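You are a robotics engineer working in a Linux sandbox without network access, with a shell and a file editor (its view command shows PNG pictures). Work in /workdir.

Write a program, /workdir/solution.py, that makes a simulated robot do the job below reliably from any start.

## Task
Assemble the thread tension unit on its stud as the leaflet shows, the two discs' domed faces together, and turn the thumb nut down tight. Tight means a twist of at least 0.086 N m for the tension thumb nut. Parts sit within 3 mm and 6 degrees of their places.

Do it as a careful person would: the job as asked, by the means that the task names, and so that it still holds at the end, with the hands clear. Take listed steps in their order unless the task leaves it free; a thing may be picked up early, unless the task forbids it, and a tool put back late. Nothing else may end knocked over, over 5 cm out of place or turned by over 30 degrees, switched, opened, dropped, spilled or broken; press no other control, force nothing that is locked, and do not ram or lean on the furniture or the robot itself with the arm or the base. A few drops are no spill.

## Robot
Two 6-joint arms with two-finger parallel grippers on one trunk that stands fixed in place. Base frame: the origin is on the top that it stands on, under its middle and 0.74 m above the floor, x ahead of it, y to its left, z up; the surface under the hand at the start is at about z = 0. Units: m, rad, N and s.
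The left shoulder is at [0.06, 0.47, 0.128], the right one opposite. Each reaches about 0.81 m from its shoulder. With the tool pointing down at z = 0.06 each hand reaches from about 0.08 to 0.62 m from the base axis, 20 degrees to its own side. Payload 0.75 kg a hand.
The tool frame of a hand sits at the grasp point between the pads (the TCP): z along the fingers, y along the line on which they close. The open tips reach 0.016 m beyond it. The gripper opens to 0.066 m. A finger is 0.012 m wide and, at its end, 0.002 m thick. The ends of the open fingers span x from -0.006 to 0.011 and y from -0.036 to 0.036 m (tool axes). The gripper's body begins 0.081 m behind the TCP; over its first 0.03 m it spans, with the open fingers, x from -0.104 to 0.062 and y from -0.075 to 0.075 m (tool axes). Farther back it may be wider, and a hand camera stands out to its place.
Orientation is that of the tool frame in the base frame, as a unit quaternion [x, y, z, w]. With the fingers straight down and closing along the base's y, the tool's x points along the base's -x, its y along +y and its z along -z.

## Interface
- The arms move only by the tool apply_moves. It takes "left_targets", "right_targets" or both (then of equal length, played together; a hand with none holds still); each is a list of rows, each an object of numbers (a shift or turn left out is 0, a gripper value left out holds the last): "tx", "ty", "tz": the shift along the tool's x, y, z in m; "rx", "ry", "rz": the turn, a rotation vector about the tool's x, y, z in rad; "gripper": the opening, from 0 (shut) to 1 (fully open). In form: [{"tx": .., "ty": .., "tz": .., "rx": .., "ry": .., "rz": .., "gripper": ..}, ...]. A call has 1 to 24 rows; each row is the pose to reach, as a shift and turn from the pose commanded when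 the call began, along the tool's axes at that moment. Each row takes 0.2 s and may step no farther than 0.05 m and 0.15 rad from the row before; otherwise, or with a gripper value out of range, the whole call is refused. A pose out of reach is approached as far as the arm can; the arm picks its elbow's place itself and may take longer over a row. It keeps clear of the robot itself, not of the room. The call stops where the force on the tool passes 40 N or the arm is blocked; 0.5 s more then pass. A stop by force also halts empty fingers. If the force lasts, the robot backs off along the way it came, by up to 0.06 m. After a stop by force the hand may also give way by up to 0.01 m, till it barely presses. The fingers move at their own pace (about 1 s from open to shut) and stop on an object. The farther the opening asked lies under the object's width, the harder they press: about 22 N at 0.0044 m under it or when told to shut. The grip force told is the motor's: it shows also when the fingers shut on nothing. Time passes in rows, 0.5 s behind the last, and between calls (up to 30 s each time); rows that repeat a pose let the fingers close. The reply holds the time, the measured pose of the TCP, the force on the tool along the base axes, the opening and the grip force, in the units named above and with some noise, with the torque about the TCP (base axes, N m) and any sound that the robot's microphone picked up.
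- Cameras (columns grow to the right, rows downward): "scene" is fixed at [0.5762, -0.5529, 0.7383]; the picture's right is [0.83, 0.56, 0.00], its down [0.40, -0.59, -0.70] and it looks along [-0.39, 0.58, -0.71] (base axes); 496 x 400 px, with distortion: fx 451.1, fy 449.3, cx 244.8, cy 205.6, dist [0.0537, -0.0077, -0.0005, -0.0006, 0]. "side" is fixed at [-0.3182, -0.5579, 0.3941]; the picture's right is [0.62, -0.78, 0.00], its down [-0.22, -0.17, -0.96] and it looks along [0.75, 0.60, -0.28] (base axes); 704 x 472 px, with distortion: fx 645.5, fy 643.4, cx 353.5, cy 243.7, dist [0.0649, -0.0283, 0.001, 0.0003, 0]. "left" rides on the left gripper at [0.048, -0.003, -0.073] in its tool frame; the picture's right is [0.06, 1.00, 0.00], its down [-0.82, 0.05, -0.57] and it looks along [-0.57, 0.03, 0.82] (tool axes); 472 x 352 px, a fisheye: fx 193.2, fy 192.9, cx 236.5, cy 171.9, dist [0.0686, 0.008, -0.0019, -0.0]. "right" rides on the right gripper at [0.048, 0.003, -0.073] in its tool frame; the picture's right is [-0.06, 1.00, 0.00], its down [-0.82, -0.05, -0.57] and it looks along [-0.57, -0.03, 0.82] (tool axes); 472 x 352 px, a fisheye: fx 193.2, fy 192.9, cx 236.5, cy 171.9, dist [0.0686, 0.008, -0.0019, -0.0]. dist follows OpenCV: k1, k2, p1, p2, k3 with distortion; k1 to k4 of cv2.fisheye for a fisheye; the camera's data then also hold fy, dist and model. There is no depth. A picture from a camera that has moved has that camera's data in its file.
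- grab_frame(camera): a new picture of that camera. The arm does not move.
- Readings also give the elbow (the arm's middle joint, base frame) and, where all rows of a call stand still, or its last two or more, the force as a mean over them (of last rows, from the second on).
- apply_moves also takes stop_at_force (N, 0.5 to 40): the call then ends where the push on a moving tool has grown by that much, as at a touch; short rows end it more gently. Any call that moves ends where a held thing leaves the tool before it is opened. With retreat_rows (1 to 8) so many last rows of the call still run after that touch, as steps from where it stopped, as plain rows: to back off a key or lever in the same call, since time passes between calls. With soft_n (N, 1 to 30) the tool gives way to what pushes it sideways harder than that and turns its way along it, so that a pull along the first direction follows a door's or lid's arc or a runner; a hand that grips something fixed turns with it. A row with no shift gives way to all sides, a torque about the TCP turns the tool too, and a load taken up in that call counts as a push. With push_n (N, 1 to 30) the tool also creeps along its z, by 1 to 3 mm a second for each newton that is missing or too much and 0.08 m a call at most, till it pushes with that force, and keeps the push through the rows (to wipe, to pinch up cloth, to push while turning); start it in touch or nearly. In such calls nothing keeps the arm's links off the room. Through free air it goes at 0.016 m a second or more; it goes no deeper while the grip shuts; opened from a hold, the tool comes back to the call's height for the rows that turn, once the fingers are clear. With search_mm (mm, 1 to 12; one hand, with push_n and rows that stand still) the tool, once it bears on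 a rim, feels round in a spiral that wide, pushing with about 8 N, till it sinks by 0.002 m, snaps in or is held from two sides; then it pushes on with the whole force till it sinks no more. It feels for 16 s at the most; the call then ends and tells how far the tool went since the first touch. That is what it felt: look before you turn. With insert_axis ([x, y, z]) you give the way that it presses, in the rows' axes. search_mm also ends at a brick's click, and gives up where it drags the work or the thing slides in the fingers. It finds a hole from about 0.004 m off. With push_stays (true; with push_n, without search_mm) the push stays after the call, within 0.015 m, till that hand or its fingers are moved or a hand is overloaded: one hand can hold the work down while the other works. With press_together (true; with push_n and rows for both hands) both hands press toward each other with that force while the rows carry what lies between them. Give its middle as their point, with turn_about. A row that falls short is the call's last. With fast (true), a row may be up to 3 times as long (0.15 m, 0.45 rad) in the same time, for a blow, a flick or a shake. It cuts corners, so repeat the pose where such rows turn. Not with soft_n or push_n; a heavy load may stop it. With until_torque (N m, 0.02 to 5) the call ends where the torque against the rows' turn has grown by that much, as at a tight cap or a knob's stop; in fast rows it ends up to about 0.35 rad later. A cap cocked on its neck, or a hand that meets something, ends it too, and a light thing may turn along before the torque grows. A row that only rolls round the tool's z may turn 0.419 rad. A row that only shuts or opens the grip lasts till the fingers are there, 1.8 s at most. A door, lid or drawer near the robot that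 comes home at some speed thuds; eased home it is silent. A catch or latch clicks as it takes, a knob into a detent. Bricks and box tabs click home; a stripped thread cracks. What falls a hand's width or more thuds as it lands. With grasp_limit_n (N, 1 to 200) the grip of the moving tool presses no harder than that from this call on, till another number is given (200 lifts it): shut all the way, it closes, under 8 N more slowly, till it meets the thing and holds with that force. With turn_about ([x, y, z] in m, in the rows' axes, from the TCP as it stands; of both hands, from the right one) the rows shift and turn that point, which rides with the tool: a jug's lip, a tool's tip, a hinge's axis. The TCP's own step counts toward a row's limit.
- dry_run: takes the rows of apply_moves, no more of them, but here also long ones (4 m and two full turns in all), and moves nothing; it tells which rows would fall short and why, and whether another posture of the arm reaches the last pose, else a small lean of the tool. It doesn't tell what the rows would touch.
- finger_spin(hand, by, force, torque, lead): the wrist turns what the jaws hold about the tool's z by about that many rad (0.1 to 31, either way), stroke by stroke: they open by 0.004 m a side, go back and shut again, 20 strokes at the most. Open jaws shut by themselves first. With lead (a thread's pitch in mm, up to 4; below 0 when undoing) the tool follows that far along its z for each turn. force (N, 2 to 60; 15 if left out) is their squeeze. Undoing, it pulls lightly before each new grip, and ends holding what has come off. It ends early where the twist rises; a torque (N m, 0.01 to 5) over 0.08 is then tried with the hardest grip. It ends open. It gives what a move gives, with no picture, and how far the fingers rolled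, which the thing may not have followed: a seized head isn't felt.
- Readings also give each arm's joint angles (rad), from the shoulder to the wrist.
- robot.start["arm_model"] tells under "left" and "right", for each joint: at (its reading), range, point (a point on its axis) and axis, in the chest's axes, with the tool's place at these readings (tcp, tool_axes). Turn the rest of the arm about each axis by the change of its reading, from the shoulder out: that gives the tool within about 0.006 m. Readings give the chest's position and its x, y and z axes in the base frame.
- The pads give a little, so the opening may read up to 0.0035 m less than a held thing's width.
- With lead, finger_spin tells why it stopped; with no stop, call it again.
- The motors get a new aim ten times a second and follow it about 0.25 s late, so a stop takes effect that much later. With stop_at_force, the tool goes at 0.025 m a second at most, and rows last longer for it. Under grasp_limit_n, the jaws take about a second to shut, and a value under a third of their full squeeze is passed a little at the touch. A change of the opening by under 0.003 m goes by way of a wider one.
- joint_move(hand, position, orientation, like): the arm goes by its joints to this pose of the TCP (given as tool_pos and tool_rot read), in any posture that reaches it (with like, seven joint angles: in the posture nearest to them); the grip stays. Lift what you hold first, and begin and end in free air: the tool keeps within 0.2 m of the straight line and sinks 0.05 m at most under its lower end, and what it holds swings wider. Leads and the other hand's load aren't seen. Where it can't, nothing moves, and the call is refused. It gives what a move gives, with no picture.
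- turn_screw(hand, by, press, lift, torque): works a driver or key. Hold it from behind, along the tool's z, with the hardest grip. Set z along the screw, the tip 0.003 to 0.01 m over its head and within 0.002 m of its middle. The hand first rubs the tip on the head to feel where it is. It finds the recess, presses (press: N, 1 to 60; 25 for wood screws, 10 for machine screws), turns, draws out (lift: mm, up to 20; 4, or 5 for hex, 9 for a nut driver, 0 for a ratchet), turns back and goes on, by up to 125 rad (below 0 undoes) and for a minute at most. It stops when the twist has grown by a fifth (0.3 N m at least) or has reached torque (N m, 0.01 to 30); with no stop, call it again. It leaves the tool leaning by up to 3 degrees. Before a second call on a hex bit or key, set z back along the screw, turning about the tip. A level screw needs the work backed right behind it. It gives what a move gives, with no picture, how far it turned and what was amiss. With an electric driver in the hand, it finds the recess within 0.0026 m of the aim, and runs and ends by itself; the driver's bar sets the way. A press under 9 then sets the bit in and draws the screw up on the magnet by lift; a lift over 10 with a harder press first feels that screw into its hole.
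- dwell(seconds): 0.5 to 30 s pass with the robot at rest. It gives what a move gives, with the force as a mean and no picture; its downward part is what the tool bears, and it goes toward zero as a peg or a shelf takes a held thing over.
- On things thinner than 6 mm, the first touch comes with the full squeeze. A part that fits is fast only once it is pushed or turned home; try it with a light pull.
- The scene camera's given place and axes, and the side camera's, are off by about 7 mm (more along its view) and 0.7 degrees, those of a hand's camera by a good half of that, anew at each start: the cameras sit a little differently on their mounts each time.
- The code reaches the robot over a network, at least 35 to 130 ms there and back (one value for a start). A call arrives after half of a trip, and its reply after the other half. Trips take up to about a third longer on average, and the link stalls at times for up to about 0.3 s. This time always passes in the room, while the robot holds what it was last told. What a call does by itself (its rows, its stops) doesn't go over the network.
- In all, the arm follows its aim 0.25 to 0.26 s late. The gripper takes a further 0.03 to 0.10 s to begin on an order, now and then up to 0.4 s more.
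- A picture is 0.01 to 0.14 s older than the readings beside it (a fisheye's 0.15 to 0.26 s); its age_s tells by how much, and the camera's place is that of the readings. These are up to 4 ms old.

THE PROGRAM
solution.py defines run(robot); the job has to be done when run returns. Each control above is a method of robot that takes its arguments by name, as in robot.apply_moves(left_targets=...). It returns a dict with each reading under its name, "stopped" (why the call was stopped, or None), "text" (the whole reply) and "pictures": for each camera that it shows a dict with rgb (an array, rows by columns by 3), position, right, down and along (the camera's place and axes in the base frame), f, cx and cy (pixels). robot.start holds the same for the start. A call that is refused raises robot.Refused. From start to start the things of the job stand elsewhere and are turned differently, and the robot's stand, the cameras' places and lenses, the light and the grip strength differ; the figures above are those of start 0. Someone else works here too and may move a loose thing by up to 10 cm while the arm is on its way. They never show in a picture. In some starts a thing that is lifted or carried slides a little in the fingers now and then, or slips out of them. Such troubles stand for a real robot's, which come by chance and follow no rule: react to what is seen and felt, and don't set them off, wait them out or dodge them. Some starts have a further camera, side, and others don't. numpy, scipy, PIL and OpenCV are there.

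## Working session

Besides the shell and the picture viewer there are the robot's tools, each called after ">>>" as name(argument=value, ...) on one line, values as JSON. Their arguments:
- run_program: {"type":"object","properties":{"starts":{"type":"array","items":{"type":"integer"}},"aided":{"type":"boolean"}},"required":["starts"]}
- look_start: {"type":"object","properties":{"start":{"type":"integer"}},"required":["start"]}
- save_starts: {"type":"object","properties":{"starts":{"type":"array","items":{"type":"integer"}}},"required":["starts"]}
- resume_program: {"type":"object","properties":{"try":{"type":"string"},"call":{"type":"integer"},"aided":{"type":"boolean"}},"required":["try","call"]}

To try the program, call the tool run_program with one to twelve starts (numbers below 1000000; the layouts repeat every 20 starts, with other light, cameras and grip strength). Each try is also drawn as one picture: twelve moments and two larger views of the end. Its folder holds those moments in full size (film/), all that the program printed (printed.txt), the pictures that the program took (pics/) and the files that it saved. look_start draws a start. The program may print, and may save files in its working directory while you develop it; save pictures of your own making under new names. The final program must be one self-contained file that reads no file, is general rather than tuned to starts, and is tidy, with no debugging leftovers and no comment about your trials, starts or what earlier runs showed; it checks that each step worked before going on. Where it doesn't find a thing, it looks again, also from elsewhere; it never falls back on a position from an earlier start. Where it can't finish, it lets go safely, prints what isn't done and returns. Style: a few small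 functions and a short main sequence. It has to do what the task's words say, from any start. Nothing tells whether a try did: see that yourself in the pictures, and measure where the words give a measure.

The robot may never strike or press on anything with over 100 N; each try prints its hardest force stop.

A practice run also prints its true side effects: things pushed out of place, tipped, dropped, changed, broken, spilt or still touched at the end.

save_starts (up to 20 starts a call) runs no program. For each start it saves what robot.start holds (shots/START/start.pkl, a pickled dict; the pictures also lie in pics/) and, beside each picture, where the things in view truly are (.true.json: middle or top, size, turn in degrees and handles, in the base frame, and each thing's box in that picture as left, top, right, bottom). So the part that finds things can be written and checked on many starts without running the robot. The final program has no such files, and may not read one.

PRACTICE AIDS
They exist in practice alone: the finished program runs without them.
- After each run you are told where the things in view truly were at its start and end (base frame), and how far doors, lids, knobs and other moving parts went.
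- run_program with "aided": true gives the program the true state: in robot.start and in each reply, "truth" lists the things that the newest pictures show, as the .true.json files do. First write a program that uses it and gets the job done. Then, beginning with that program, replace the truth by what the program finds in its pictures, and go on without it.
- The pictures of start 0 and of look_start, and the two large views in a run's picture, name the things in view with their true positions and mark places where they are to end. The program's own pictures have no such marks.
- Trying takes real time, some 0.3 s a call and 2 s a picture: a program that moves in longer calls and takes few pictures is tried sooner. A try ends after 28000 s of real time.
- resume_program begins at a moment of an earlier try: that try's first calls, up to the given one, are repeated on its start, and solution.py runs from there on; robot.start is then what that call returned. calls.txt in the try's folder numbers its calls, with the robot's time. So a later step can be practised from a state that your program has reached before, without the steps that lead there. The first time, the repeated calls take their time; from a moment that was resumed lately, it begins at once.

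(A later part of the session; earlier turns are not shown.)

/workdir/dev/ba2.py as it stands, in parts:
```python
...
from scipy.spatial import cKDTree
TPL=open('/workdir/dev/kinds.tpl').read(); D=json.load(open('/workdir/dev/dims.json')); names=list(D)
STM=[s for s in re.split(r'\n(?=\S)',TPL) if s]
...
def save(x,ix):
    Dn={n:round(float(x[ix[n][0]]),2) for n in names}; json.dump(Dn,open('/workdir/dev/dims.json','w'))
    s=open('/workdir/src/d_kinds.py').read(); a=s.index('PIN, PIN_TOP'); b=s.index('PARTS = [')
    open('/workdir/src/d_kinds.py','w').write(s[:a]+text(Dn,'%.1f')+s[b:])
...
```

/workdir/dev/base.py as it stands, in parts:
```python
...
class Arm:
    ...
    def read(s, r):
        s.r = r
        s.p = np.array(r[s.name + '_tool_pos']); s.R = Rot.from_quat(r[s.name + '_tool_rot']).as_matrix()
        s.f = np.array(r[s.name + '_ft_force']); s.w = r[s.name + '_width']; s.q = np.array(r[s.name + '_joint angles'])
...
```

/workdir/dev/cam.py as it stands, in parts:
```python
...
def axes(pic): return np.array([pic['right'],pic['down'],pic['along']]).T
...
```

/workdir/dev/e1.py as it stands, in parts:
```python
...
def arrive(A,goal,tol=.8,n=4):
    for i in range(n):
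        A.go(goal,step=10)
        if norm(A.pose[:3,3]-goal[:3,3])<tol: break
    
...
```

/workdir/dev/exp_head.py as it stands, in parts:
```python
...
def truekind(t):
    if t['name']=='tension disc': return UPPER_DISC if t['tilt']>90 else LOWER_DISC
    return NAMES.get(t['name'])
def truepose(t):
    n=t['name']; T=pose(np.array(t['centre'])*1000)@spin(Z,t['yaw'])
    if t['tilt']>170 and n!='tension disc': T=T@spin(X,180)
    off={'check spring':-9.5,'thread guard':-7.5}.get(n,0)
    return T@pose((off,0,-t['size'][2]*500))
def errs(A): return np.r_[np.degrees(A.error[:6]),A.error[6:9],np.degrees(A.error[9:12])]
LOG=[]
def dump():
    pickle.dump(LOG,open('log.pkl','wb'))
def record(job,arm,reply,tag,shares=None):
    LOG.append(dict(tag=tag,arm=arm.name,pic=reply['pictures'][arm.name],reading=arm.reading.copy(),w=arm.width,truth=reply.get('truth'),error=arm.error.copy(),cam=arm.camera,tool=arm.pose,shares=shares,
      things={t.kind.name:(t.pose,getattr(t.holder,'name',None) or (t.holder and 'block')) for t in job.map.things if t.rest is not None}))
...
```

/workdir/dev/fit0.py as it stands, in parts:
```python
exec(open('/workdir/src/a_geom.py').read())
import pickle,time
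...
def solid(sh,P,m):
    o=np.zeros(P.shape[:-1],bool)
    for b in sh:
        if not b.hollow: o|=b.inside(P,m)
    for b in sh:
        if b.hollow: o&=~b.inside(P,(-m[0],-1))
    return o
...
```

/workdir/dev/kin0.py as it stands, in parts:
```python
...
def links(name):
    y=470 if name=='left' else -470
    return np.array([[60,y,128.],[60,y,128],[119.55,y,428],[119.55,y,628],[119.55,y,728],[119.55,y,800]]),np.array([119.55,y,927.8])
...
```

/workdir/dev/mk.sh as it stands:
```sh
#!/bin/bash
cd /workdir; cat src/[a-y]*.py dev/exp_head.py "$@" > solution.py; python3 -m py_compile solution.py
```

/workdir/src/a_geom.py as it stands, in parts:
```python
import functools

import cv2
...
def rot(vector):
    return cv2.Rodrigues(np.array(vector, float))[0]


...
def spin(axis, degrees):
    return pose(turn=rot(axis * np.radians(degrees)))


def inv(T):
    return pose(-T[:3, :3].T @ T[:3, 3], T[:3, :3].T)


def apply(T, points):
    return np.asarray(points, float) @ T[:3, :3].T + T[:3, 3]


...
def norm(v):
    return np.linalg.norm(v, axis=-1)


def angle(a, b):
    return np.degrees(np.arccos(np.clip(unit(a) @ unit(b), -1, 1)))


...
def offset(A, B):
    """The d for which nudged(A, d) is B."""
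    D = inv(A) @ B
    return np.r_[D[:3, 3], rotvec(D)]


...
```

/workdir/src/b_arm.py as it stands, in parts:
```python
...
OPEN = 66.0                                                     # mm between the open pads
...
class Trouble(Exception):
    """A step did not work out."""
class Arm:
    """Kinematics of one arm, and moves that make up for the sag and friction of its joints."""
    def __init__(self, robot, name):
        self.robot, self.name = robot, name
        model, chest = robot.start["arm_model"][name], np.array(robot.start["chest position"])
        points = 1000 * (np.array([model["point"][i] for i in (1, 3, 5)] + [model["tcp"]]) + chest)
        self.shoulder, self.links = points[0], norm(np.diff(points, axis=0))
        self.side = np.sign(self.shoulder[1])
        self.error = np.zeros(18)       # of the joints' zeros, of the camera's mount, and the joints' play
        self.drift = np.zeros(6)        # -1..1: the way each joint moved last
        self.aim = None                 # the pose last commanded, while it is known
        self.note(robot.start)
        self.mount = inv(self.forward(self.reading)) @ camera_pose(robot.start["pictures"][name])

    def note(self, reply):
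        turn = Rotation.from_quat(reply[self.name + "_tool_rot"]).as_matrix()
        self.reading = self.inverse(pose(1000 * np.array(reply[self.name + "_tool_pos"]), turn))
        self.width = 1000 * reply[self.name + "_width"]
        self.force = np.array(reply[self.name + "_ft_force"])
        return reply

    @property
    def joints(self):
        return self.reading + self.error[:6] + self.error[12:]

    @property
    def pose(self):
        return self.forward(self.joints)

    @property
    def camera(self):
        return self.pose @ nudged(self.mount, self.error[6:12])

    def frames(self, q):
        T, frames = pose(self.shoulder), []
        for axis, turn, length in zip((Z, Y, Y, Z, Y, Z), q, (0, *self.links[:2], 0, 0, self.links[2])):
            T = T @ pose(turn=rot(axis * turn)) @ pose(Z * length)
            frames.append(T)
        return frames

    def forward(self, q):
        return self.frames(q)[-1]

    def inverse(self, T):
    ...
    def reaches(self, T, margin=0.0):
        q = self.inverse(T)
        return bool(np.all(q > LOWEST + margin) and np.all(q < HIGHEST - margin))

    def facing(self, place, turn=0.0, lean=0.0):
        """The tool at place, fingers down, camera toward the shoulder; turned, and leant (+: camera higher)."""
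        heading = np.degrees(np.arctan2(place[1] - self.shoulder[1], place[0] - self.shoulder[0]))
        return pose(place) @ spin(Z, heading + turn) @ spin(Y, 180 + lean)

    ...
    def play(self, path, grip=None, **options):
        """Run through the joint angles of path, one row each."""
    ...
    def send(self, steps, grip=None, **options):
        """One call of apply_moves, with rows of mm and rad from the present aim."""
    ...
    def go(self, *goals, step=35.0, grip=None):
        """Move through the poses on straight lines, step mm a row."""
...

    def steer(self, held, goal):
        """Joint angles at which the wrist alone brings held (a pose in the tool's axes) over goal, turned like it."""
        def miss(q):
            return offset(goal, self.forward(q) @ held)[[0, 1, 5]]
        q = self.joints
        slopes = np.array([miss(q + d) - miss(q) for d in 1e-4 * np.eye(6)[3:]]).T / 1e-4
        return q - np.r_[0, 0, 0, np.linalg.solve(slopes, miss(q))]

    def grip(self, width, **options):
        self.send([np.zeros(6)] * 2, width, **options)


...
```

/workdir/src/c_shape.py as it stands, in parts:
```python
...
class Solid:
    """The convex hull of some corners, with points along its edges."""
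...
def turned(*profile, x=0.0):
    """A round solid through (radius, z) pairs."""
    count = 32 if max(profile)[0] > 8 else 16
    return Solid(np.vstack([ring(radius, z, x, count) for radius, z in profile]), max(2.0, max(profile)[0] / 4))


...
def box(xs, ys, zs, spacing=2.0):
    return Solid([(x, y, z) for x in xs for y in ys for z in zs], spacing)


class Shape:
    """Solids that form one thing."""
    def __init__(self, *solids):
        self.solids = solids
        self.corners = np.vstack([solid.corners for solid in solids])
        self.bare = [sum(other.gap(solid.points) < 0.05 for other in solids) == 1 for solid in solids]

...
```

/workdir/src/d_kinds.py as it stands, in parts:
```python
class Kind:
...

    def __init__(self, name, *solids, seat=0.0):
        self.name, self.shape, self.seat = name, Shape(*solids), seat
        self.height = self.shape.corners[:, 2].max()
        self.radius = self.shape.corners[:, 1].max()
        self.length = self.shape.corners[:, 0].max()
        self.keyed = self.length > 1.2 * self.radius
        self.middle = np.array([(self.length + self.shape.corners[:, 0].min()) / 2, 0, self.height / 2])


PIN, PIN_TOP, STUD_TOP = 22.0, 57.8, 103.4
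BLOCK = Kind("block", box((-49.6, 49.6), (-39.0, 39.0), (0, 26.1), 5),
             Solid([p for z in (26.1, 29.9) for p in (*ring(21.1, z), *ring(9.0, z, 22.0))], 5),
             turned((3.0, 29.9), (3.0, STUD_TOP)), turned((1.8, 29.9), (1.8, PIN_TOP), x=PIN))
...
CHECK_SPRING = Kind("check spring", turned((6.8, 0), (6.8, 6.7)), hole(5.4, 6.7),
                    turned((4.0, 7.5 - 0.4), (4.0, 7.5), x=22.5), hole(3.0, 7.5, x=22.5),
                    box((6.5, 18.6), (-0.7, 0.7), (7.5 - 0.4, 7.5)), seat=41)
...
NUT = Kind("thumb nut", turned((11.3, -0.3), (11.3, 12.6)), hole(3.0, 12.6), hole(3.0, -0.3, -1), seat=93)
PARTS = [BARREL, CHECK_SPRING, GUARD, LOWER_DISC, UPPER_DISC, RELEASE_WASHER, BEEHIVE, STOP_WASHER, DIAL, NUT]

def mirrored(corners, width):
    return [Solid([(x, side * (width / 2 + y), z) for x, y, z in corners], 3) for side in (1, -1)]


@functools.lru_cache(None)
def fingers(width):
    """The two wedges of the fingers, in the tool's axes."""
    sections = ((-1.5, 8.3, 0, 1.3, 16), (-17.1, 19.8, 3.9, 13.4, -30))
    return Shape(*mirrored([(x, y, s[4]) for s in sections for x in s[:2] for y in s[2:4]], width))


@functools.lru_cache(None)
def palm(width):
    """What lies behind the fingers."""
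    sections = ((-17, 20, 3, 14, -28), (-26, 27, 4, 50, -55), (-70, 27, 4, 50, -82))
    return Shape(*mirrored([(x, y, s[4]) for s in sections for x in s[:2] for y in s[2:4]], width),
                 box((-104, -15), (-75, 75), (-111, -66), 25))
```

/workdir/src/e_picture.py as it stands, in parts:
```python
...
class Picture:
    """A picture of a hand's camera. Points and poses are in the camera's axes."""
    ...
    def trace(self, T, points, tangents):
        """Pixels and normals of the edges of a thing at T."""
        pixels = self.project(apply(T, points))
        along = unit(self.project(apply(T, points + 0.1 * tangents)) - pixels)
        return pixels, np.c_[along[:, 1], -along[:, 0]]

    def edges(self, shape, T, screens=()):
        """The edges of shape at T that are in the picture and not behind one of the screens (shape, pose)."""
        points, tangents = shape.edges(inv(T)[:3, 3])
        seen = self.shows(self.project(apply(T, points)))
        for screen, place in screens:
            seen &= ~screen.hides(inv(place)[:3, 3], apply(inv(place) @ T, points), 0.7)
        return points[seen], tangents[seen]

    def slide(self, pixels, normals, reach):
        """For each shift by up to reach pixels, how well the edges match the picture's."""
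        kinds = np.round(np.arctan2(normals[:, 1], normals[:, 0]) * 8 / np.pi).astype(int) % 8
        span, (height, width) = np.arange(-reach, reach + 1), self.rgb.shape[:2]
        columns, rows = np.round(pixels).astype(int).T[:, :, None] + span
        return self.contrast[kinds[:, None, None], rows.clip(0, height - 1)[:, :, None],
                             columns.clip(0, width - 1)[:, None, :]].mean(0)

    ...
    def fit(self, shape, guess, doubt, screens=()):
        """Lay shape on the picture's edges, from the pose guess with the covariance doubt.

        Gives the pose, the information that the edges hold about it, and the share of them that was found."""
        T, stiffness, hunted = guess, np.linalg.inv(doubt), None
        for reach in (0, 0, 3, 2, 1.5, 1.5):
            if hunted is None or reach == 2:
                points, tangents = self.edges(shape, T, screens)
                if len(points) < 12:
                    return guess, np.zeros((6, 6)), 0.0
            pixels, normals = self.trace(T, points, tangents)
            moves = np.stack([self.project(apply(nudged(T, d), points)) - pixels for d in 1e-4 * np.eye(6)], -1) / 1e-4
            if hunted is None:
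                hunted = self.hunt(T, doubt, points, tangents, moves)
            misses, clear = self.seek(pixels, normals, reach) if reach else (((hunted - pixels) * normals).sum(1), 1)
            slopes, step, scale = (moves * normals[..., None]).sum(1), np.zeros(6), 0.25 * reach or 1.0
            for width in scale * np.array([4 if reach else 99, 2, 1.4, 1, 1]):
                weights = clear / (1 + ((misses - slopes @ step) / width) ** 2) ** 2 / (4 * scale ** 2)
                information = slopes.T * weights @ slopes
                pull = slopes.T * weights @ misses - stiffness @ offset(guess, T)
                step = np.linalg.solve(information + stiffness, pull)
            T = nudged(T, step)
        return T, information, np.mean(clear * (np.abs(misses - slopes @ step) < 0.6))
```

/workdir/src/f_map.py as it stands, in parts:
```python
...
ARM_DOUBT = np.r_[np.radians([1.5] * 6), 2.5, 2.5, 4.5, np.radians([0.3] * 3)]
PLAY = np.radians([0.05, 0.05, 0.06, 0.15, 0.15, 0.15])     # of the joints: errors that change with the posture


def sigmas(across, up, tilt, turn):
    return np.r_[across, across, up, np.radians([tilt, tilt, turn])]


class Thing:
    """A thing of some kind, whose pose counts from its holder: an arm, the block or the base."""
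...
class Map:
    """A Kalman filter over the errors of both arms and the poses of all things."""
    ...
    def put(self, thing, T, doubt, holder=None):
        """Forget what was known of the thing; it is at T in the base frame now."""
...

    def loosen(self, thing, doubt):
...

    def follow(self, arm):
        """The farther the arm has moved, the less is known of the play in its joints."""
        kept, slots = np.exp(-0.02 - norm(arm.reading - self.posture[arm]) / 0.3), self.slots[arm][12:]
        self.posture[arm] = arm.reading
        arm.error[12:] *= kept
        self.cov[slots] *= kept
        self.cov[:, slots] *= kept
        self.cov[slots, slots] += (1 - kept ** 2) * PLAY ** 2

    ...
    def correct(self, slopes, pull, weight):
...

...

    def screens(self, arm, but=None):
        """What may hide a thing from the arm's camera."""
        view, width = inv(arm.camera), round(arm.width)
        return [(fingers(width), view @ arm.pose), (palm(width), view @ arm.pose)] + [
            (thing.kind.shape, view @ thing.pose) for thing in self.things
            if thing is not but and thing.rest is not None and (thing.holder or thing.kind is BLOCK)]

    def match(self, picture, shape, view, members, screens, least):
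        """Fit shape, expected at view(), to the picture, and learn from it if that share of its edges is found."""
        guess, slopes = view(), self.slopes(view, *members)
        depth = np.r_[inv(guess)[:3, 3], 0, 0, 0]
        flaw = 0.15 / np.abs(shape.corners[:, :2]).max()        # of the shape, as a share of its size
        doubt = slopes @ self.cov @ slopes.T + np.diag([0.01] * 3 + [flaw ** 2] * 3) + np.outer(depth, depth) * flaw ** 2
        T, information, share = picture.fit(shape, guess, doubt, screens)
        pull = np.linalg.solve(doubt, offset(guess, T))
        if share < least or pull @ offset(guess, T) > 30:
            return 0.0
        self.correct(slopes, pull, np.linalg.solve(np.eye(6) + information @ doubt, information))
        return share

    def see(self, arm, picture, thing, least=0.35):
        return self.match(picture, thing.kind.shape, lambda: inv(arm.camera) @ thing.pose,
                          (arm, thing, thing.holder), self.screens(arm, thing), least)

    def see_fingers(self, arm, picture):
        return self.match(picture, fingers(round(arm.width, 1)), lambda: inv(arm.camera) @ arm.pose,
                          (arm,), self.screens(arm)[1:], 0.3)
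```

View /workdir/v/a.png

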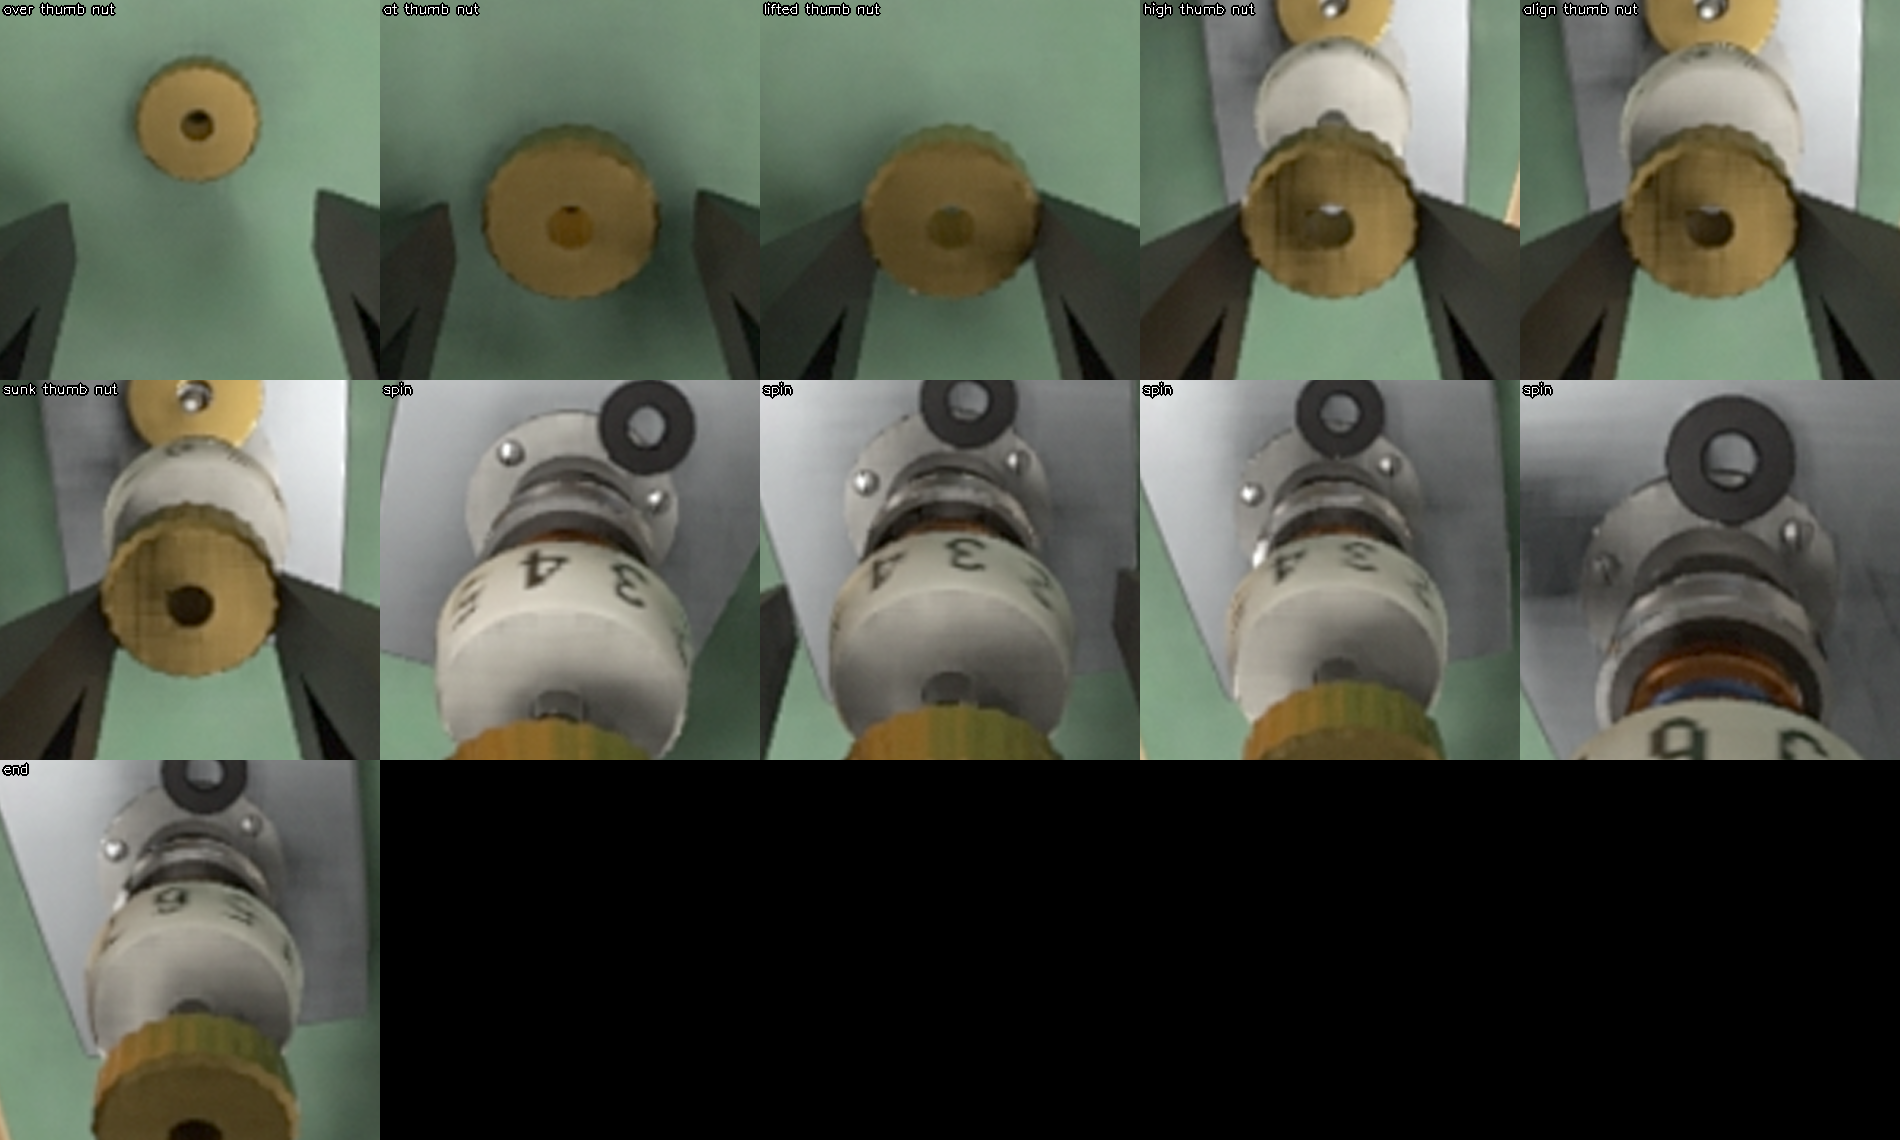

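```bash
cd /workdir; python3 - <<'E'
s=open('src/b_arm.py').read()
a=s.index("    def steer(self"); b=s.index("    def grip(self")
s=s[:a]+'''    def arrive(self, goal, tolerance=0.8, step=10.0):
        """The joints stick and slip, so a short move may have to be repeated."""
        for _ in range(5):
            self.go(goal, step=step)
            if norm(self.pose[:3, 3] - goal[:3, 3]) < tolerance:
                break

    def aloft(self, T, height):
        """T lifted to height at least, and leant outward as far as the reach demands."""
        place = np.r_[T[:2, 3], max(height, T[2, 3])]
        for lean in range(0, 60, 3):
            lifted = pose(place, rot(-self.facing(place)[:3, 1] * np.radians(lean)) @ T[:3, :3])
            if self.reaches(lifted):
                return lifted
        return T

    def travel(self, goal, height, grip=None):
        """Up, across at height, and down to goal."""
        self.go(self.aloft(self.pose, height), self.aloft(goal, height), goal, grip=grip)

    def steer(self, held, goal):
        """Joint angles at which held (a pose in the tool's axes) is at goal, by the shoulder's lift and the wrist."""
        def miss(q):
            return offset(goal, self.forward(q) @ held)[[0, 1, 2, 5]]
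        q, free = self.joints, np.eye(6)[[1, 3, 4, 5]]
        slopes = np.array([miss(q + 1e-4 * d) - miss(q) for d in free]).T / 1e-4
        return q - np.linalg.solve(slopes, miss(q)) @ free

    def wiggle(self, radius, press):
        """Circle once with the wrist about the present aim, which sinks by press (both in mm)."""
        q = self.inverse(self.aim) + np.eye(6)[1] * press / norm(self.aim[:3, 3] - self.shoulder)
        turns = 2 * radius + np.arange(10) * np.pi / 4
        swings = np.c_[np.zeros((10, 3)), np.cos(turns), np.sin(turns), 3 * np.cos(2 * turns)] * radius / self.links[2]
        self.send([offset(self.aim, self.forward(q + swing)) for swing in (*swings, 0)])

'''+s[b:]
open('src/b_arm.py','w').write(s)

s=open('src/c_shape.py').read()
s=s.replace('''        self.bare =''','''        self.points = np.vstack([solid.points for solid in solids])
        self.bare =''')
s+='''
    def gap(self, other, T):
        """About how far it is to the other shape at T."""
        theirs, mine = apply(T, other.points), apply(inv(T), self.points)
        return min([solid.gap(theirs).min() for solid in self.solids] + [solid.gap(mine).min() for solid in other.solids])
'''
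open('src/c_shape.py','w').write(s)

s=open('src/e_picture.py').read()
s=s.replace('''        """Lay shape on the picture's edges, from the pose guess with the covariance doubt.

        Gives the pose, the information that the edges hold about it, and the share of them that was found."""''','''        """Lay shape on the picture's edges, from the pose guess with the covariance doubt."""''')
s=s.replace("return guess, np.zeros((6, 6)), 0.0","return Fit(guess, np.zeros((6, 6)), 0.0, 0.0)")
s=s.replace('''        return T, information, np.mean(clear * (np.abs(misses - slopes @ step) < 0.6))
''','''        lengths, found = self.lengths(T, pixels), clear * np.exp(-((misses - slopes @ step) / 0.7) ** 4)
        return Fit(T, information, found @ lengths / lengths.sum(), (found - 0.4) @ lengths)

    def lengths(self, T, pixels):
        """How many mm of edge each of the pixels stands for."""
        crowd = np.exp(-(norm(pixels[:, None] - pixels) / 2.5) ** 2).sum(1)
        return 4.4 / crowd * norm(T[:3, 3]) / self.focal[0]
''')
s=s.replace("DRAWS = ",'''# The pose found, the information that the edges hold about it, the share of them found, and a score for comparing fits.
Fit = collections.namedtuple("Fit", "pose information share score")
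DRAWS = ''')
open('src/e_picture.py','w').write(s)
s=open('src/a_geom.py').read().replace("import functools\n","import collections\nimport functools\n")
s+='''

def raised(T, by):
    return pose(Z * by) @ T


def tilt(T):
    return angle(T[:3, 2], Z)
'''
s=s.replace('''def raised(T''','''def raised(T''')
open('src/a_geom.py','w').write(s)
s=open('src/e_picture.py').read().replace("tilts","angles").replace("tilt","theta"); open('src/e_picture.py','w').write(s)

s=open('src/f_map.py').read()
s=s.replace("def sigmas(across, up, tilt, turn):\n    return np.r_[across, across, up, np.radians([tilt, tilt, turn])]","def sigmas(across, up, tip, turn):\n    return np.r_[across, across, up, np.radians([tip, tip, turn])]")
s=s.replace("np.exp(-0.02 - norm","np.exp(-0.15 - norm").replace("[0.05, 0.05, 0.06, 0.15, 0.15, 0.15]","[0.04, 0.04, 0.05, 0.12, 0.12, 0.12]")
a=s.index("    def screens(self"); 
s=s[:a]+'''    def screens(self, arm, but=None):
        """What may hide a thing from the arm's camera: shapes with their poses in its axes."""
        view = inv(arm.camera)
        hands = [(part(round(other.width)), view @ other.pose) for other in self.arms for part in (fingers, palm)
                 if other is arm or norm(other.pose[:3, 3] - arm.pose[:3, 3]) < 150]
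        return hands + [(thing.kind.shape, view @ thing.pose) for thing in self.things
                        if thing is not but and thing.known and (thing.holder or thing.kind is BLOCK)]

    def match(self, picture, shape, view, members, screens):
        """Fit shape, expected at view(), to the picture, and learn from it if it fits."""
        guess, slopes = view(), self.slopes(view, *members)
        depth = np.r_[inv(guess)[:3, 3], 0, 0, 0]
        flaw = 0.15 / np.abs(shape.corners[:, :2]).max()        # of the shape, as a share of its size
        doubt = slopes @ self.cov @ slopes.T + np.diag([0.01] * 3 + [flaw ** 2] * 3) + np.outer(depth, depth) * flaw ** 2
        fit = picture.fit(shape, guess, doubt, screens)
        pull = np.linalg.solve(doubt, offset(guess, fit.pose))
        if fit.share < 0.42 or pull @ offset(guess, fit.pose) > 30:
            return None
        self.correct(slopes, pull, np.linalg.solve(np.eye(6) + fit.information @ doubt, fit.information))
        return fit

    def see(self, arm, picture, thing):
        return self.match(picture, thing.kind.shape, lambda: inv(arm.camera) @ thing.pose,
                          (arm, thing, thing.holder), self.screens(arm, thing))

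    def see_fingers(self, arm, picture):
        return self.match(picture, fingers(round(arm.width, 1)), lambda: inv(arm.camera) @ arm.pose,
                          (arm,), [(palm(round(arm.width)), inv(arm.camera) @ arm.pose)])
'''
s=s.replace('''    @property
    def place(self):
        return self.pose[:3, 3]
''','''    @property
    def known(self):
        return self.rest is not None

    @property
    def middle(self):
        return apply(self.pose, self.kind.middle)

    def forget(self):
        self.rest = self.holder = None
''')
open('src/f_map.py','w').write(s)

s=open('src/d_kinds.py').read()
s=s.replace('''    def __init__(self, name, *solids, seat=0.0):
        self.name, self.shape, self.seat = name, Shape(*solids), seat
''','''    def __init__(self, name, *solids, seat=0.0, grips=()):
        self.name, self.shape = name, Shape(*solids)
        self.seat = seat        # its height in the assembly, over the foot of the block
        self.grips = grips      # x, z and width of the places to hold it by; the first is the one to fit it with
''')
s+='''

@functools.lru_cache(None)
def hand(width):
    """All of a hand that may run into something."""
    return Shape(*fingers(width).solids, *palm(width).solids[:2], box((-104, 62), (-75, 75), (-150, -81), 12),
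                 box((32, 72), (-24, 24), (-90, -60), 8))
'''
s=s.replace("for side in (1, -1)]","for side in (1, -1)]").replace("def mirrored(corners, width):\n    return [Solid([(x, side * (width / 2 + y), z) for x, y, z in corners], 3) for side in (1, -1)]",
'''def jaws(sections, width, spacing):
    """A solid on either side, through rectangles (x from, x to, y from, y to, z)."""
    return [Solid([(x, side * (width / 2 + y), s[4]) for s in sections for x in s[:2] for y in s[2:4]], spacing)
            for side in (1, -1)]''')
s=s.replace("Shape(*mirrored([(x, y, s[4]) for s in sections for x in s[:2] for y in s[2:4]], width))","Shape(*jaws(sections, width, 3))")
s=s.replace("Shape(*mirrored([(x, y, s[4]) for s in sections for x in s[:2] for y in s[2:4]], width),\n                 box","Shape(*jaws(sections, width, 8), box")
G={31:'[(0, 5.5, 25)]',41:'[(0, 5.5, 15)]',49.5:'[(28.7, 6, 12), (0, 1, 30)]',51:'[(0, 0.8, 30)]',55:'[(0, 3, 30)]',59:'[(0, 2, 21)]',63:'[(0, 1.5, 20)]',77:'[(0, 2, 18)]',81:'[(0, 2, 34)]',93:'[(0, 7, 24)]'}
t=open('dev/kinds.tpl').read()
for k,v in G.items(): s=s.replace(f'seat={k})',f'seat={k}, grips={v})'); t=t.replace(f'seat={k})',f'seat={k}, grips={v})')
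open('src/d_kinds.py','w').write(s); open('dev/kinds.tpl','w').write(t)
E
cat > src/h_job.py <<'E'


# ---------------------------------------------------------------- the job

FELT, PEG = 12.0, 9.0       # heights of the board and of a peg's shoulder on it
TRAVEL = 160.0              # a height of the tool at which the fingers and their load pass over the stud
PAD = np.array([3.4, 0, 16.0])      # the middle of the fingertips, in the tool's axes
DEPTH = 4.5                 # how far behind the tips a thing is best held


def grasp(grip, turn, lean=0.0, depth=DEPTH):
    """The tool in a thing's axes, as it holds it at grip."""
    return pose((grip[0], 0, grip[1])) @ spin(Z, turn) @ spin(Y, 180 + lean) @ pose(Z * depth - PAD)


def opening(grip):
    return grip[2] + 11


class Job:

    def __init__(self, robot):
        self.robot, self.arms = robot, [Arm(robot, name) for name in ("left", "right")]
        self.block, self.parts = Thing(BLOCK), [Thing(kind) for kind in PARTS]
        self.map = Map(self.arms, [self.block] + self.parts)
        self.board, self.spots, self.busy = None, [], None

    # ------------------------------------------------------------ moving about

    def use(self, arm):
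        """One arm at a time works over the board."""
        if self.busy not in (None, arm):
            self.park(self.busy)
        self.busy = arm

    def park(self, arm):
        arm.travel(arm.facing((250, 430 * arm.side, 230)), TRAVEL)

    def travel(self, arm, goal, grip=None):
        self.use(arm)
        arm.travel(goal, TRAVEL, grip)

    def ground(self, points):
        """The height of the surface under each of the points."""
        return FELT * (self.board.gap(np.c_[points[:, :2], np.ones(len(points))]) < 0) if self.board else FELT

    def headroom(self, T, width):
        points = apply(T, hand(width).points)
        return (points[:, 2] - self.ground(points)).min()

    def clearance(self, T, width, but=None):
        """About how far a hand at T is from all things but one, and from the spots where something was seen."""
        things = [thing for thing in self.map.things if thing.known and thing.holder not in self.arms]
        others = [(thing.kind.shape, thing.pose) for thing in things if thing is not but]
        others += [(SPOT, pose(spot.place * [1, 1, 0])) for spot in self.spots
                   if all(norm(spot.place - thing.middle) > 22 for thing in things)]
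        return min([hand(width).gap(shape, inv(T) @ place) for shape, place in others
                    if norm(place[:2, 3] - T[:2, 3]) < (250 if shape is BLOCK.shape else 110)], default=99)

    def free(self, arm, T, width, margin, but=None):
        return arm.reaches(T) and self.headroom(T, width) > margin and self.clearance(T, width, but) > margin

    # ------------------------------------------------------------ looking

    def look(self, arm):
        """Take a picture, and learn from the loose things near the camera that it shows where they are expected."""
        picture = Picture(self.robot.grab_frame(camera=arm.name)["pictures"][arm.name])
        self.map.follow(arm)
        picture.seen = {}
        for thing in self.map.things:
            if thing.known and not thing.holder:
                self.map.loosen(thing, sigmas(0.05, 0, 0, 0.05))
                if norm(thing.middle - arm.camera[:3, 3]) < (400 if thing is self.block else 200):
                    picture.seen[thing] = self.map.see(arm, picture, thing)
        picture.camera = arm.camera
        return picture

    def look_at(self, arm, point, distance, turn=0, lean=0):
        """Look from about that distance, turn and lean, as far as the reach and the things around allow."""
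        for back, more, out in itertools.product((0, 30, 60, 110, 170), (0, 45, -45, 90, -90), (0, 15, 30, 45)):
            T = arm.facing(point, 0, -out) @ spin(Z, turn + more) @ spin(Y, lean) @ pose((-20, 0, 73 - distance - back))
            if self.free(arm, T, OPEN, 12):
                self.travel(arm, T, None if self.held(arm) else OPEN)
                return self.look(arm)
        raise Trouble("no place to look from")

    def nearest(self, point):
        return min(self.arms, key=lambda arm: norm(arm.shoulder - point))

    def calibrate(self, arm):
        """Views of the block from several postures tell the errors of the arm's readings."""
        views = ((230, 0, 0), (200, 75, -12), (200, -75, -12), (190, 0, -35), (180, 0, 12))
        seen = [self.look_at(arm, self.block.middle - 20 * Z, *view).seen.get(self.block) for view in views]
        if sum(fit is not None for fit in seen) < 3:
            raise Trouble(f"the {arm.name} camera does not make out the block")

    def held(self, arm):
        return next((part for part in self.parts if part.holder is arm), None)

    def check_grip(self, arm, part):
        """Look how the part sits in the fingers: it may have slid, or swung about the line between the pads."""
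        picture, shape = self.look(arm), part.kind.shape
        if arm.width < 5:
            part.forget()
            raise Trouble(f"the {part.kind.name} is not in the fingers")
        self.map.loosen(part, sigmas(0.15, 0.15, 1.5, 1))
        view, screens = inv(picture.camera), self.map.screens(arm, part)
        pivot = view @ part.pose @ pose((part.grip[0], 0, part.grip[1]), part.pose[:3, :3].T @ arm.pose[:3, :3])
        swung = [pivot @ spin(Y, turn) @ inv(pivot) @ view @ part.pose for turn in range(-54, 55, 6)]
        same = picture.fit(shape, view @ part.pose, np.diag(sigmas(0.6, 0.4, 2, 2) ** 2), screens)
        other = best_fit(picture, shape, swung, sigmas(2, 2, 3, 3), screens)
        if other.score > same.score + 0.12 * abs(same.score) + 2:
            self.map.put(part, picture.camera @ other.pose, sigmas(1.5, 1.5, 3, 3), arm)
        self.map.see(arm, picture, part)
        return picture

    # ------------------------------------------------------------ picking up

    def grasps(self, part, grip, leans):
        """Tool poses around the part as it lies, with the fingertips clear of the surface."""
        for turn in (0, 180) if part.kind.keyed else range(0, 360, 15):
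            for lean in leans:
                T = part.pose @ grasp(grip, turn, lean)
                short = max(0.7 - self.headroom(T, opening(grip)), 0) / max(-T[2, 2], 0.1)
                if T[2, 2] < -0.6 and short < DEPTH + 0.5:
                    yield T @ pose(-Z * short), abs(lean) + 60 * (grip[0] > 0 and turn > 0)

    def plan_pick(self, part):
        """The arm, its pose and the grip: if possible such that it can fit the part without changing hands."""
        grips = part.kind.grips
        for grip, leans, direct in [(grips[0], range(-30, 31, 10), True)] + [(g, range(-180, 180, 15), False) for g in grips]:
            options = [(tilt(T @ spin(X, 180)) + cost * direct + 6 * abs(arm.inverse(T)[5]) + norm(part.middle - arm.shoulder) / 10,
                        arm, T) for T, cost in self.grasps(part, grip, leans) for arm in self.arms
                       if arm.reaches(T) and arm.reaches(raised(T, 30))]
            for _, arm, T in sorted(options, key=lambda option: option[0]):
                held = inv(T) @ part.pose
                if self.clearance(T, opening(grip), part) > 2 and self.clearance(T @ pose(-30 * Z), opening(grip), part) > 2:
                    if self.plan_fit(arm, part, held) is not None if direct else self.plan_handover(arm, part, held, grip):
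                        return arm, T, grip
        raise Trouble(f"no way to take hold of the {part.kind.name}")

    def pick(self, part):
        arm, T, grip = self.plan_pick(part)
        relative = inv(part.pose) @ T
        self.travel(arm, T @ pose(-30 * Z), opening(grip))
        self.close_on(arm, part, relative, grip)
        arm.go(raised(arm.pose, 25), step=6)
        self.check_grip(arm, part)

    def close_on(self, arm, part, relative, grip):
        """From nearby, put the fingers around the part, shut them and see that they hold it."""
        for back in (8, 0):
            self.map.loosen(part, sigmas(0.5, 0.1, 0.1, 1))
            if not self.map.see(arm, self.look(arm), part) and back:
                part.forget()
                raise Trouble(f"the {part.kind.name} is not where it was")
            arm.arrive(part.pose @ relative @ pose(-back * Z), 2.0 if back else 0.8)
        self.map.see(arm, self.look(arm), part)
        before = part.pose
        arm.grip(0)
        if abs(arm.width - grip[2] + 1) > 4:
            arm.grip(opening(grip))
            arm.go(arm.pose @ pose(-30 * Z), step=10)
            raise Trouble(f"the fingers did not get hold of the {part.kind.name}")
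        centred = pose(-arm.pose[:3, 1] * apply(inv(arm.pose) @ before, (grip[0], 0, grip[1]))[1]) @ before
        self.map.put(part, centred, sigmas(0.8, 0.4, 2, 2), arm)
        part.grip = grip

    def plan_handover(self, *args):
        return None

    # ------------------------------------------------------------ fitting

    def on_stud(self, height, turn=0.0):
        return self.block.pose @ pose(Z * height) @ spin(Z, turn)

    def release_height(self, part, held):
        """Where the part is let go: just over its seat, with the fingertips above what lies there."""
        tips = apply(inv(held), fingers(opening(part.kind.grips[0])).corners)[:, 2].min()
        return part.kind.seat + max(2.0 - tips, 2.0)

    def plan_fit(self, arm, part, held):
        """How to turn the part, held so in the tool's axes, for the hand to get from the stud's tip to the seat."""
        options, low = [], self.release_height(part, held)
        for turn in (0,) if part.kind.keyed else range(0, 360, 10):
            top, seat = (self.on_stud(height, turn) @ inv(held) for height in (STUD_TOP + 10, low))
            if arm.reaches(top) and arm.reaches(seat) and seat[2, 2] < -0.75:
                options.append((abs(arm.inverse(top)[5]) + 3 * abs(seat[:3, 1] @ self.block.pose[:3, 0]), turn, seat))
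        for _, turn, seat in sorted(options, key=lambda option: option[0]):
            if self.clearance(seat, opening(part.kind.grips[0]) - 4, part) > 0.5:
                return turn
        return None

    def sink(self, arm, part, goal):
        """Lower the part lightly onto the tip that it meets at goal, and wiggle it if it stays there."""
        held, lift = inv(arm.pose) @ part.pose, np.eye(6)[1]
        for _ in range(6):
            step = (arm.steer(held, goal) - arm.joints) * (1 - lift)
            if norm(step * [0, 0, 0, 200, 200, 25]) < 0.3:
                break
            arm.play([arm.joints + step] * 2)
        drop = (arm.steer(held, goal @ pose(-4.5 * Z)) - arm.joints) * lift
        arm.play([arm.joints + drop * share for share in (0.2, 0.4, 0.6, 0.8, 1, 1)])
        for radius in (1.4, 2.0, 2.4):
            if offset(goal, part.pose)[2] < -3:
                break
            arm.wiggle(radius, 0.6)

    def thread(self, arm, part, level, depth):
        """Get the part over the tip at level, and see it go down to depth under it."""
        for shift in ((0, 0), (0, 0), (0.7, 0), (-0.7, 0), (0, 0.6), (0, -0.6), (1.3, 0), (-1.3, 0)):
            held = inv(arm.pose) @ part.pose
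            turn = self.plan_fit(arm, part, held)
            if turn is None:
                raise Trouble(f"the {part.kind.name} has swung too far in the fingers")
            arm.arrive(self.on_stud(level + 5, turn) @ inv(held), 1.5)
            self.map.loosen(self.block, sigmas(0.3, 0, 0, 0.2))
            self.check_grip(arm, part)
            if offset(self.on_stud(level, turn), part.pose)[2] < 1:
                continue
            aim = pose(arm.pose[:3, :2] @ shift)
            self.sink(arm, part, aim @ self.on_stud(level, turn))
            self.check_grip(arm, part)
            miss = offset(self.on_stud(level, turn), part.pose)
            if miss[2] < -depth and tilt(inv(self.block.pose) @ part.pose) < 15:
                return turn
            arm.go(raised(arm.pose, 10), step=5)
        raise Trouble(f"the {part.kind.name} does not go on")

    def fit(self, arm, part):
        kind, held = part.kind, inv(arm.pose) @ part.pose
        self.travel(arm, arm.aloft(self.on_stud(STUD_TOP + 35, self.plan_fit(arm, part, held)) @ inv(held), 0))
        self.map.loosen(self.block, sigmas(0.5, 0, 0, 0.5))
        if not self.check_grip(arm, part).seen[self.block]:
            raise Trouble("the block is not where it was")
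        turn = self.thread(arm, part, STUD_TOP, 2.5)
        if kind is NUT:
            return
        if kind.keyed:
            level = PIN_TOP - (6.5 if kind is CHECK_SPRING else 0)
            arm.go(self.on_stud(level + 12) @ inv(part.pose) @ arm.pose, step=4)
            self.check_grip(arm, part)
            self.thread(arm, part, level, 4 if kind is CHECK_SPRING else 2.5)
        held = inv(arm.pose) @ part.pose
        arm.go(self.on_stud(self.release_height(part, held), turn) @ inv(held), step=3)
        self.let_go(arm, part, turn)

    def let_go(self, arm, part, turn):
        arm.grip(opening(part.grip) - 4)
        self.map.put(part, self.on_stud(part.kind.seat, turn), sigmas(0.5, 1.5, 2, 2), self.block)
        self.map.loosen(self.block, sigmas(0.7, 0, 0, 0.7))
        arm.go(arm.aloft(pose(self.block.pose[:3, 2] * (STUD_TOP + 10 - part.kind.seat)) @ arm.pose, 0), step=12)
E
cat > src/g_search.py <<'E'


# ---------------------------------------------------------------- searching

SPOT = Shape(turned((13, 0), (13, 28)))
Spot = collections.namedtuple("Spot", "place size colour")


def best_fit(picture, shape, guesses, doubt, screens, few=3):
    """The best fit from the few guesses whose edges match the picture most."""
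    def merit(T):
        points, tangents = picture.edges(shape, T, screens)
        if len(points) < 12:
            return -1e3
        pixels, normals = picture.trace(T, points, tangents)
        reach = int(2 * doubt[0] * picture.focal[0] / norm(T[:3, 3])) + 1
        return (picture.slide(pixels, normals, reach).max() - 0.08) * picture.lengths(T, pixels).sum()
    fits = [picture.fit(shape, T, np.diag(doubt ** 2), screens) for T in sorted(guesses, key=merit)[-few:]]
    return max(fits, key=lambda fit: fit.score)
E
sed -i 's/^import functools$/import functools\nimport itertools/' src/a_geom.py
cat > dev/e3.py <<'E'

# instrumentation
JOB=None; TRUTH={}
def wrap(cls,name,after):
    f=getattr(cls,name)
    def g(self,*a,**k):
        r=f(self,*a,**k); after(self,r,*a); return r
    setattr(cls,name,g)
class Spy:
    def __init__(s,robot): s.r=robot; s.start=robot.start; s.Refused=robot.Refused
    def __getattr__(s,n): return getattr(s.r,n)
    def grab_frame(s,**k):
        s.last=s.r.grab_frame(**k)
        for t in s.last.get('truth') or []:
            if truekind(t): TRUTH[truekind(t)]=t
        return s.last
def tr(k):
    t=TRUTH.get(k); return '' if not t else f"T{(np.array(t['centre'])*1000).round().astype(int).tolist()} y{t['yaw']:.0f} t{t['tilt']}"
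def caller():
    import sys; f=sys._getframe(3); o=[]
    while f and len(o)<3:
        if f.f_code.co_name not in('g','<listcomp>'): o.append(f.f_code.co_name)
        f=f.f_back
    return '<'.join(o)
wrap(Job,'look',lambda J,p,A:record(J,A,J.robot.last,caller(),{t.kind.name:f and round(float(f.share),2) for t,f in p.seen.items()}))
def after_check(J,p,A,part):
    LOG[-1]['things'][part.kind.name]=(part.pose,A.name); LOG[-1]['cam']=A.camera; LOG[-1]['tool']=A.pose; LOG[-1]['tag']=part.kind.name[:8]+' '+caller()
    h=inv(A.pose)@part.pose; e=offset(J.block.pose,part.pose); s=J.map.slots[part]
    print(f'   {caller().split("<")[0]:7s} held {h[:3,3].round(1)} swing {np.degrees(np.arctan2(h[0,2],-h[2,2])):.0f} rel {e[:3].round(1)} tilt {tilt(inv(J.block.pose)@part.pose):.0f}',tr(part.kind))
wrap(Job,'check_grip',after_check)
wrap(Arm,'wiggle',lambda A,r,*a:print('      wiggle',a[0],A.force[2]))
def run(robot):
    robot=Spy(robot); J=Job(robot); B=J.block
    for t in robot.start['truth']:
        if truekind(t): TRUTH[truekind(t)]=t
    def stub(th): J.map.put(th,truepose(TRUTH[th.kind]),sigmas(1,.3,.1,1))
    try:
        for A in J.arms: J.map.see_fingers(A,Picture(robot.start['pictures'][A.name])); J.park(A)
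        stub(B)
        for A in J.arms: J.calibrate(A); print(errs(A))
        for A in J.arms[::-1]:
            for x,y,yaw in ((150,200,0),(290,200,0),(410,200,0),(300,90,-90),(300,290,-90)):
                J.travel(A,pose((x,y*A.side,190))@spin(Z,yaw*A.side)@spin(Y,180),OPEN); J.look(A); LOG[-1]['tag']='survey'
        for th in J.parts:
            print('==',th.kind.name,round(time.process_time()))
            for i in range(3):
                try:
                    if not th.holder:
                        stub(th); A=J.nearest(th.middle); J.look_at(A,th.middle,125,0,-15); LOG[-1]['tag']='id '+th.kind.name; J.look_at(A,th.middle,125,80,-25); LOG[-1]['tag']='id '+th.kind.name
                        J.pick(th)
                    A=th.holder; J.fit(A,th); break
                except Trouble as e: print('TROUBLE',e); J.busy.go(J.busy.aloft(J.busy.pose,TRAVEL),step=10)
            else: return
            if th.kind is not NUT: J.look(A); LOG[-1]['tag']='seated '+th.kind.name; print('   seated',tr(th.kind),tr(BLOCK))
        pickle.dump((J.map.cov,[m.error for m in J.map.slots],[(t.rest) for t in J.map.things],A.name,A.aim,[a.mount for a in J.arms]),open('state.pkl','wb'))
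    finally: dump()
E
dev/mk.sh dev/e3.py
```

```text
(no output)
```

>>> run_program(starts=[2], aided=true)

```text
start 2: the program crashed; ended at 628 s after 371 calls; force stops 0; side effects: none; picture: runs/015_start2/film.png
truly, at the start (base frame, m): tension stud block middle [0.268, 0.015, 0.064], turned -79.0 degrees; spring barrel middle [0.42, 0.147, 0.021], turned -115.0 degrees; check spring middle [0.274, 0.205, 0.025], turned 0.0 degrees; thread guard middle [0.237, 0.355, 0.019], turned -163.0 degrees; tension disc middle [0.355, 0.14, 0.023], turned -90.0 degrees; tension disc middle [0.355, 0.22, 0.023], turned -90.0 degrees; release washer middle [0.265, -0.145, 0.023], turned -90.0 degrees; beehive spring middle [0.356, -0.118, 0.019], turned -92.0 degrees; stop washer middle [0.265, -0.3, 0.023], turned -90.0 degrees; numbered dial middle [0.355, -0.16, 0.018], turned -90.0 degrees; tension thumb nut middle [0.396, -0.008, 0.019], turned 76.0 degrees; tension unit board middle [0.35, -0.01, 0.014], turned -90.0 degrees; tension unit leaflet middle [0.616, 0.001, 0.133], turned -90.0 degrees; red t-shirt middle [0.315, 0.526, 0.036]; cream mending basket middle [0.31, 0.524, 0.03], turned -90.0 degrees
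truly, at the end (base frame, m): tension stud block middle [0.268, 0.015, 0.064], turned -79.0 degrees; spring barrel middle [0.268, 0.015, 0.052], turned -149.0 degrees; check spring middle [0.27, 0.006, 0.057], turned -78.0 degrees; thread guard middle [0.27, 0.008, 0.067], turned -80.0 degrees; tension disc middle [0.268, 0.016, 0.065], turned -119.0 degrees; tension disc middle [0.268, 0.016, 0.069], turned -112.0 degrees; release washer middle [0.268, 0.016, 0.073], turned -39.0 degrees; beehive spring middle [0.269, 0.016, 0.082], turned -39.0 degrees; stop washer middle [0.268, 0.015, 0.091], turned 179.0 degrees; numbered dial middle [0.268, 0.016, 0.099], turned -36.0 degrees; tension thumb nut middle [0.396, -0.008, 0.019], turned 76.0 degrees; tension unit board middle [0.35, -0.01, 0.014], turned -90.0 degrees; tension unit leaflet middle [0.616, 0.001, 0.133], turned -90.0 degrees; red t-shirt middle [0.315, 0.526, 0.036]; cream mending basket middle [0.31, 0.524, 0.03], turned -90.0 degrees; folded red t-shirt middle [0.065, 0.7, 0.031], turned -89.0 degrees
 19 rel [ -1.   -0.2 106.2] tilt 1 T[268, 17, 121] y178 t18
   thread  held [ 2.9  0.1 13.8] swing 19 rel [ 0.4  0.4 98.1] tilt 2 T[268, 16, 113] y178 t17
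   seated T[268, 15, 91] y179 t0 T[268, 15, 64] y-79 t0
== numbered dial 50
   pick    held [ 3.3  0.1 16.8] swing 0 rel [189.2  49.1  21.9] tilt 1 T[353, -159, 41] y-90 t1
   fit     held [ 3.9 -0.2 17.4] swing -3 rel [  0.5   0.3 138.2] tilt 9 T[269, 17, 156] y-37 t11
   thread  held [ 3.9 -0.1 17.1] swing -3 rel [  0.8   0.2 105.9] tilt 1 T[268, 16, 123] y-36 t3
      wiggle 1.4 1.4
   thread  held [ 4.  -0.1 16.9] swing -3 rel [ 1.4  0.3 96.9] tilt 2 T[268, 16, 114] y-36 t3
   seated T[268, 16, 99] y-36 t0 T[268, 15, 64] y-79 t0
== thumb nut 55
Traceback (most recent call last):
  File "solution.py", line 980, in run
    stub(th); A=J.nearest(th.middle); J.look_at(A,th.middle,125,0,-15); LOG[-1]['tag']='id '+th.kind.name; J.look_at(A,th.middle,125,80,-25); LOG[-1]['tag']='id '+th.kind.name
                                                                                                           ~~~~~~~~~^^^^^^^^^^^^^^^^^^^^^^^^
  File "solution.py", line 742, in look_at
    self.travel(arm, T, None if self.held(arm) else OPEN)
    ~~~~~~~~~~~^^^^^^^^^^^^^^^^^^^^^^^^^^^^^^^^^^^^^^^^^^
  File "solution.py", line 700, in travel
    arm.travel(goal, TRAVEL, grip)
    ~~~~~~~~~~^^^^^^^^^^^^^^^^^^^^
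  File "solution.py", line 236, in travel
    self.go(self.aloft(self.pose, height), self.aloft(goal, height), goal, grip=grip)
    ~~~~~~~^^^^^^^^^^^^^^^^^^^^^^^^^^^^^^^^^^^^^^^^^^^^^^^^^^^^^^^^^^^^^^^^^^^^^^^^^^
  File "solution.py", line 216, in go
    self.play(path, grip)
    ~~~~~~~~~^^^^^^^^^^^^
  File "solution.py", line 172, in play
    reply = self.send([offset(self.aim, T) for T in aims[first:first + 24]], grip, **options)
  File "solution.py", line 180, in send
    reply = self.note(self.robot.apply_moves(**{self.name + "_targets": rows}, **options))
                      ~~~~~~~~~~~~~~~~~~~~~~^^^^^^^^^^^^^^^^^^^^^^^^^^^^^^^^^^^^^^^^^^^^^
Refused: row 1 steps farther than a row can; nothing moved
```

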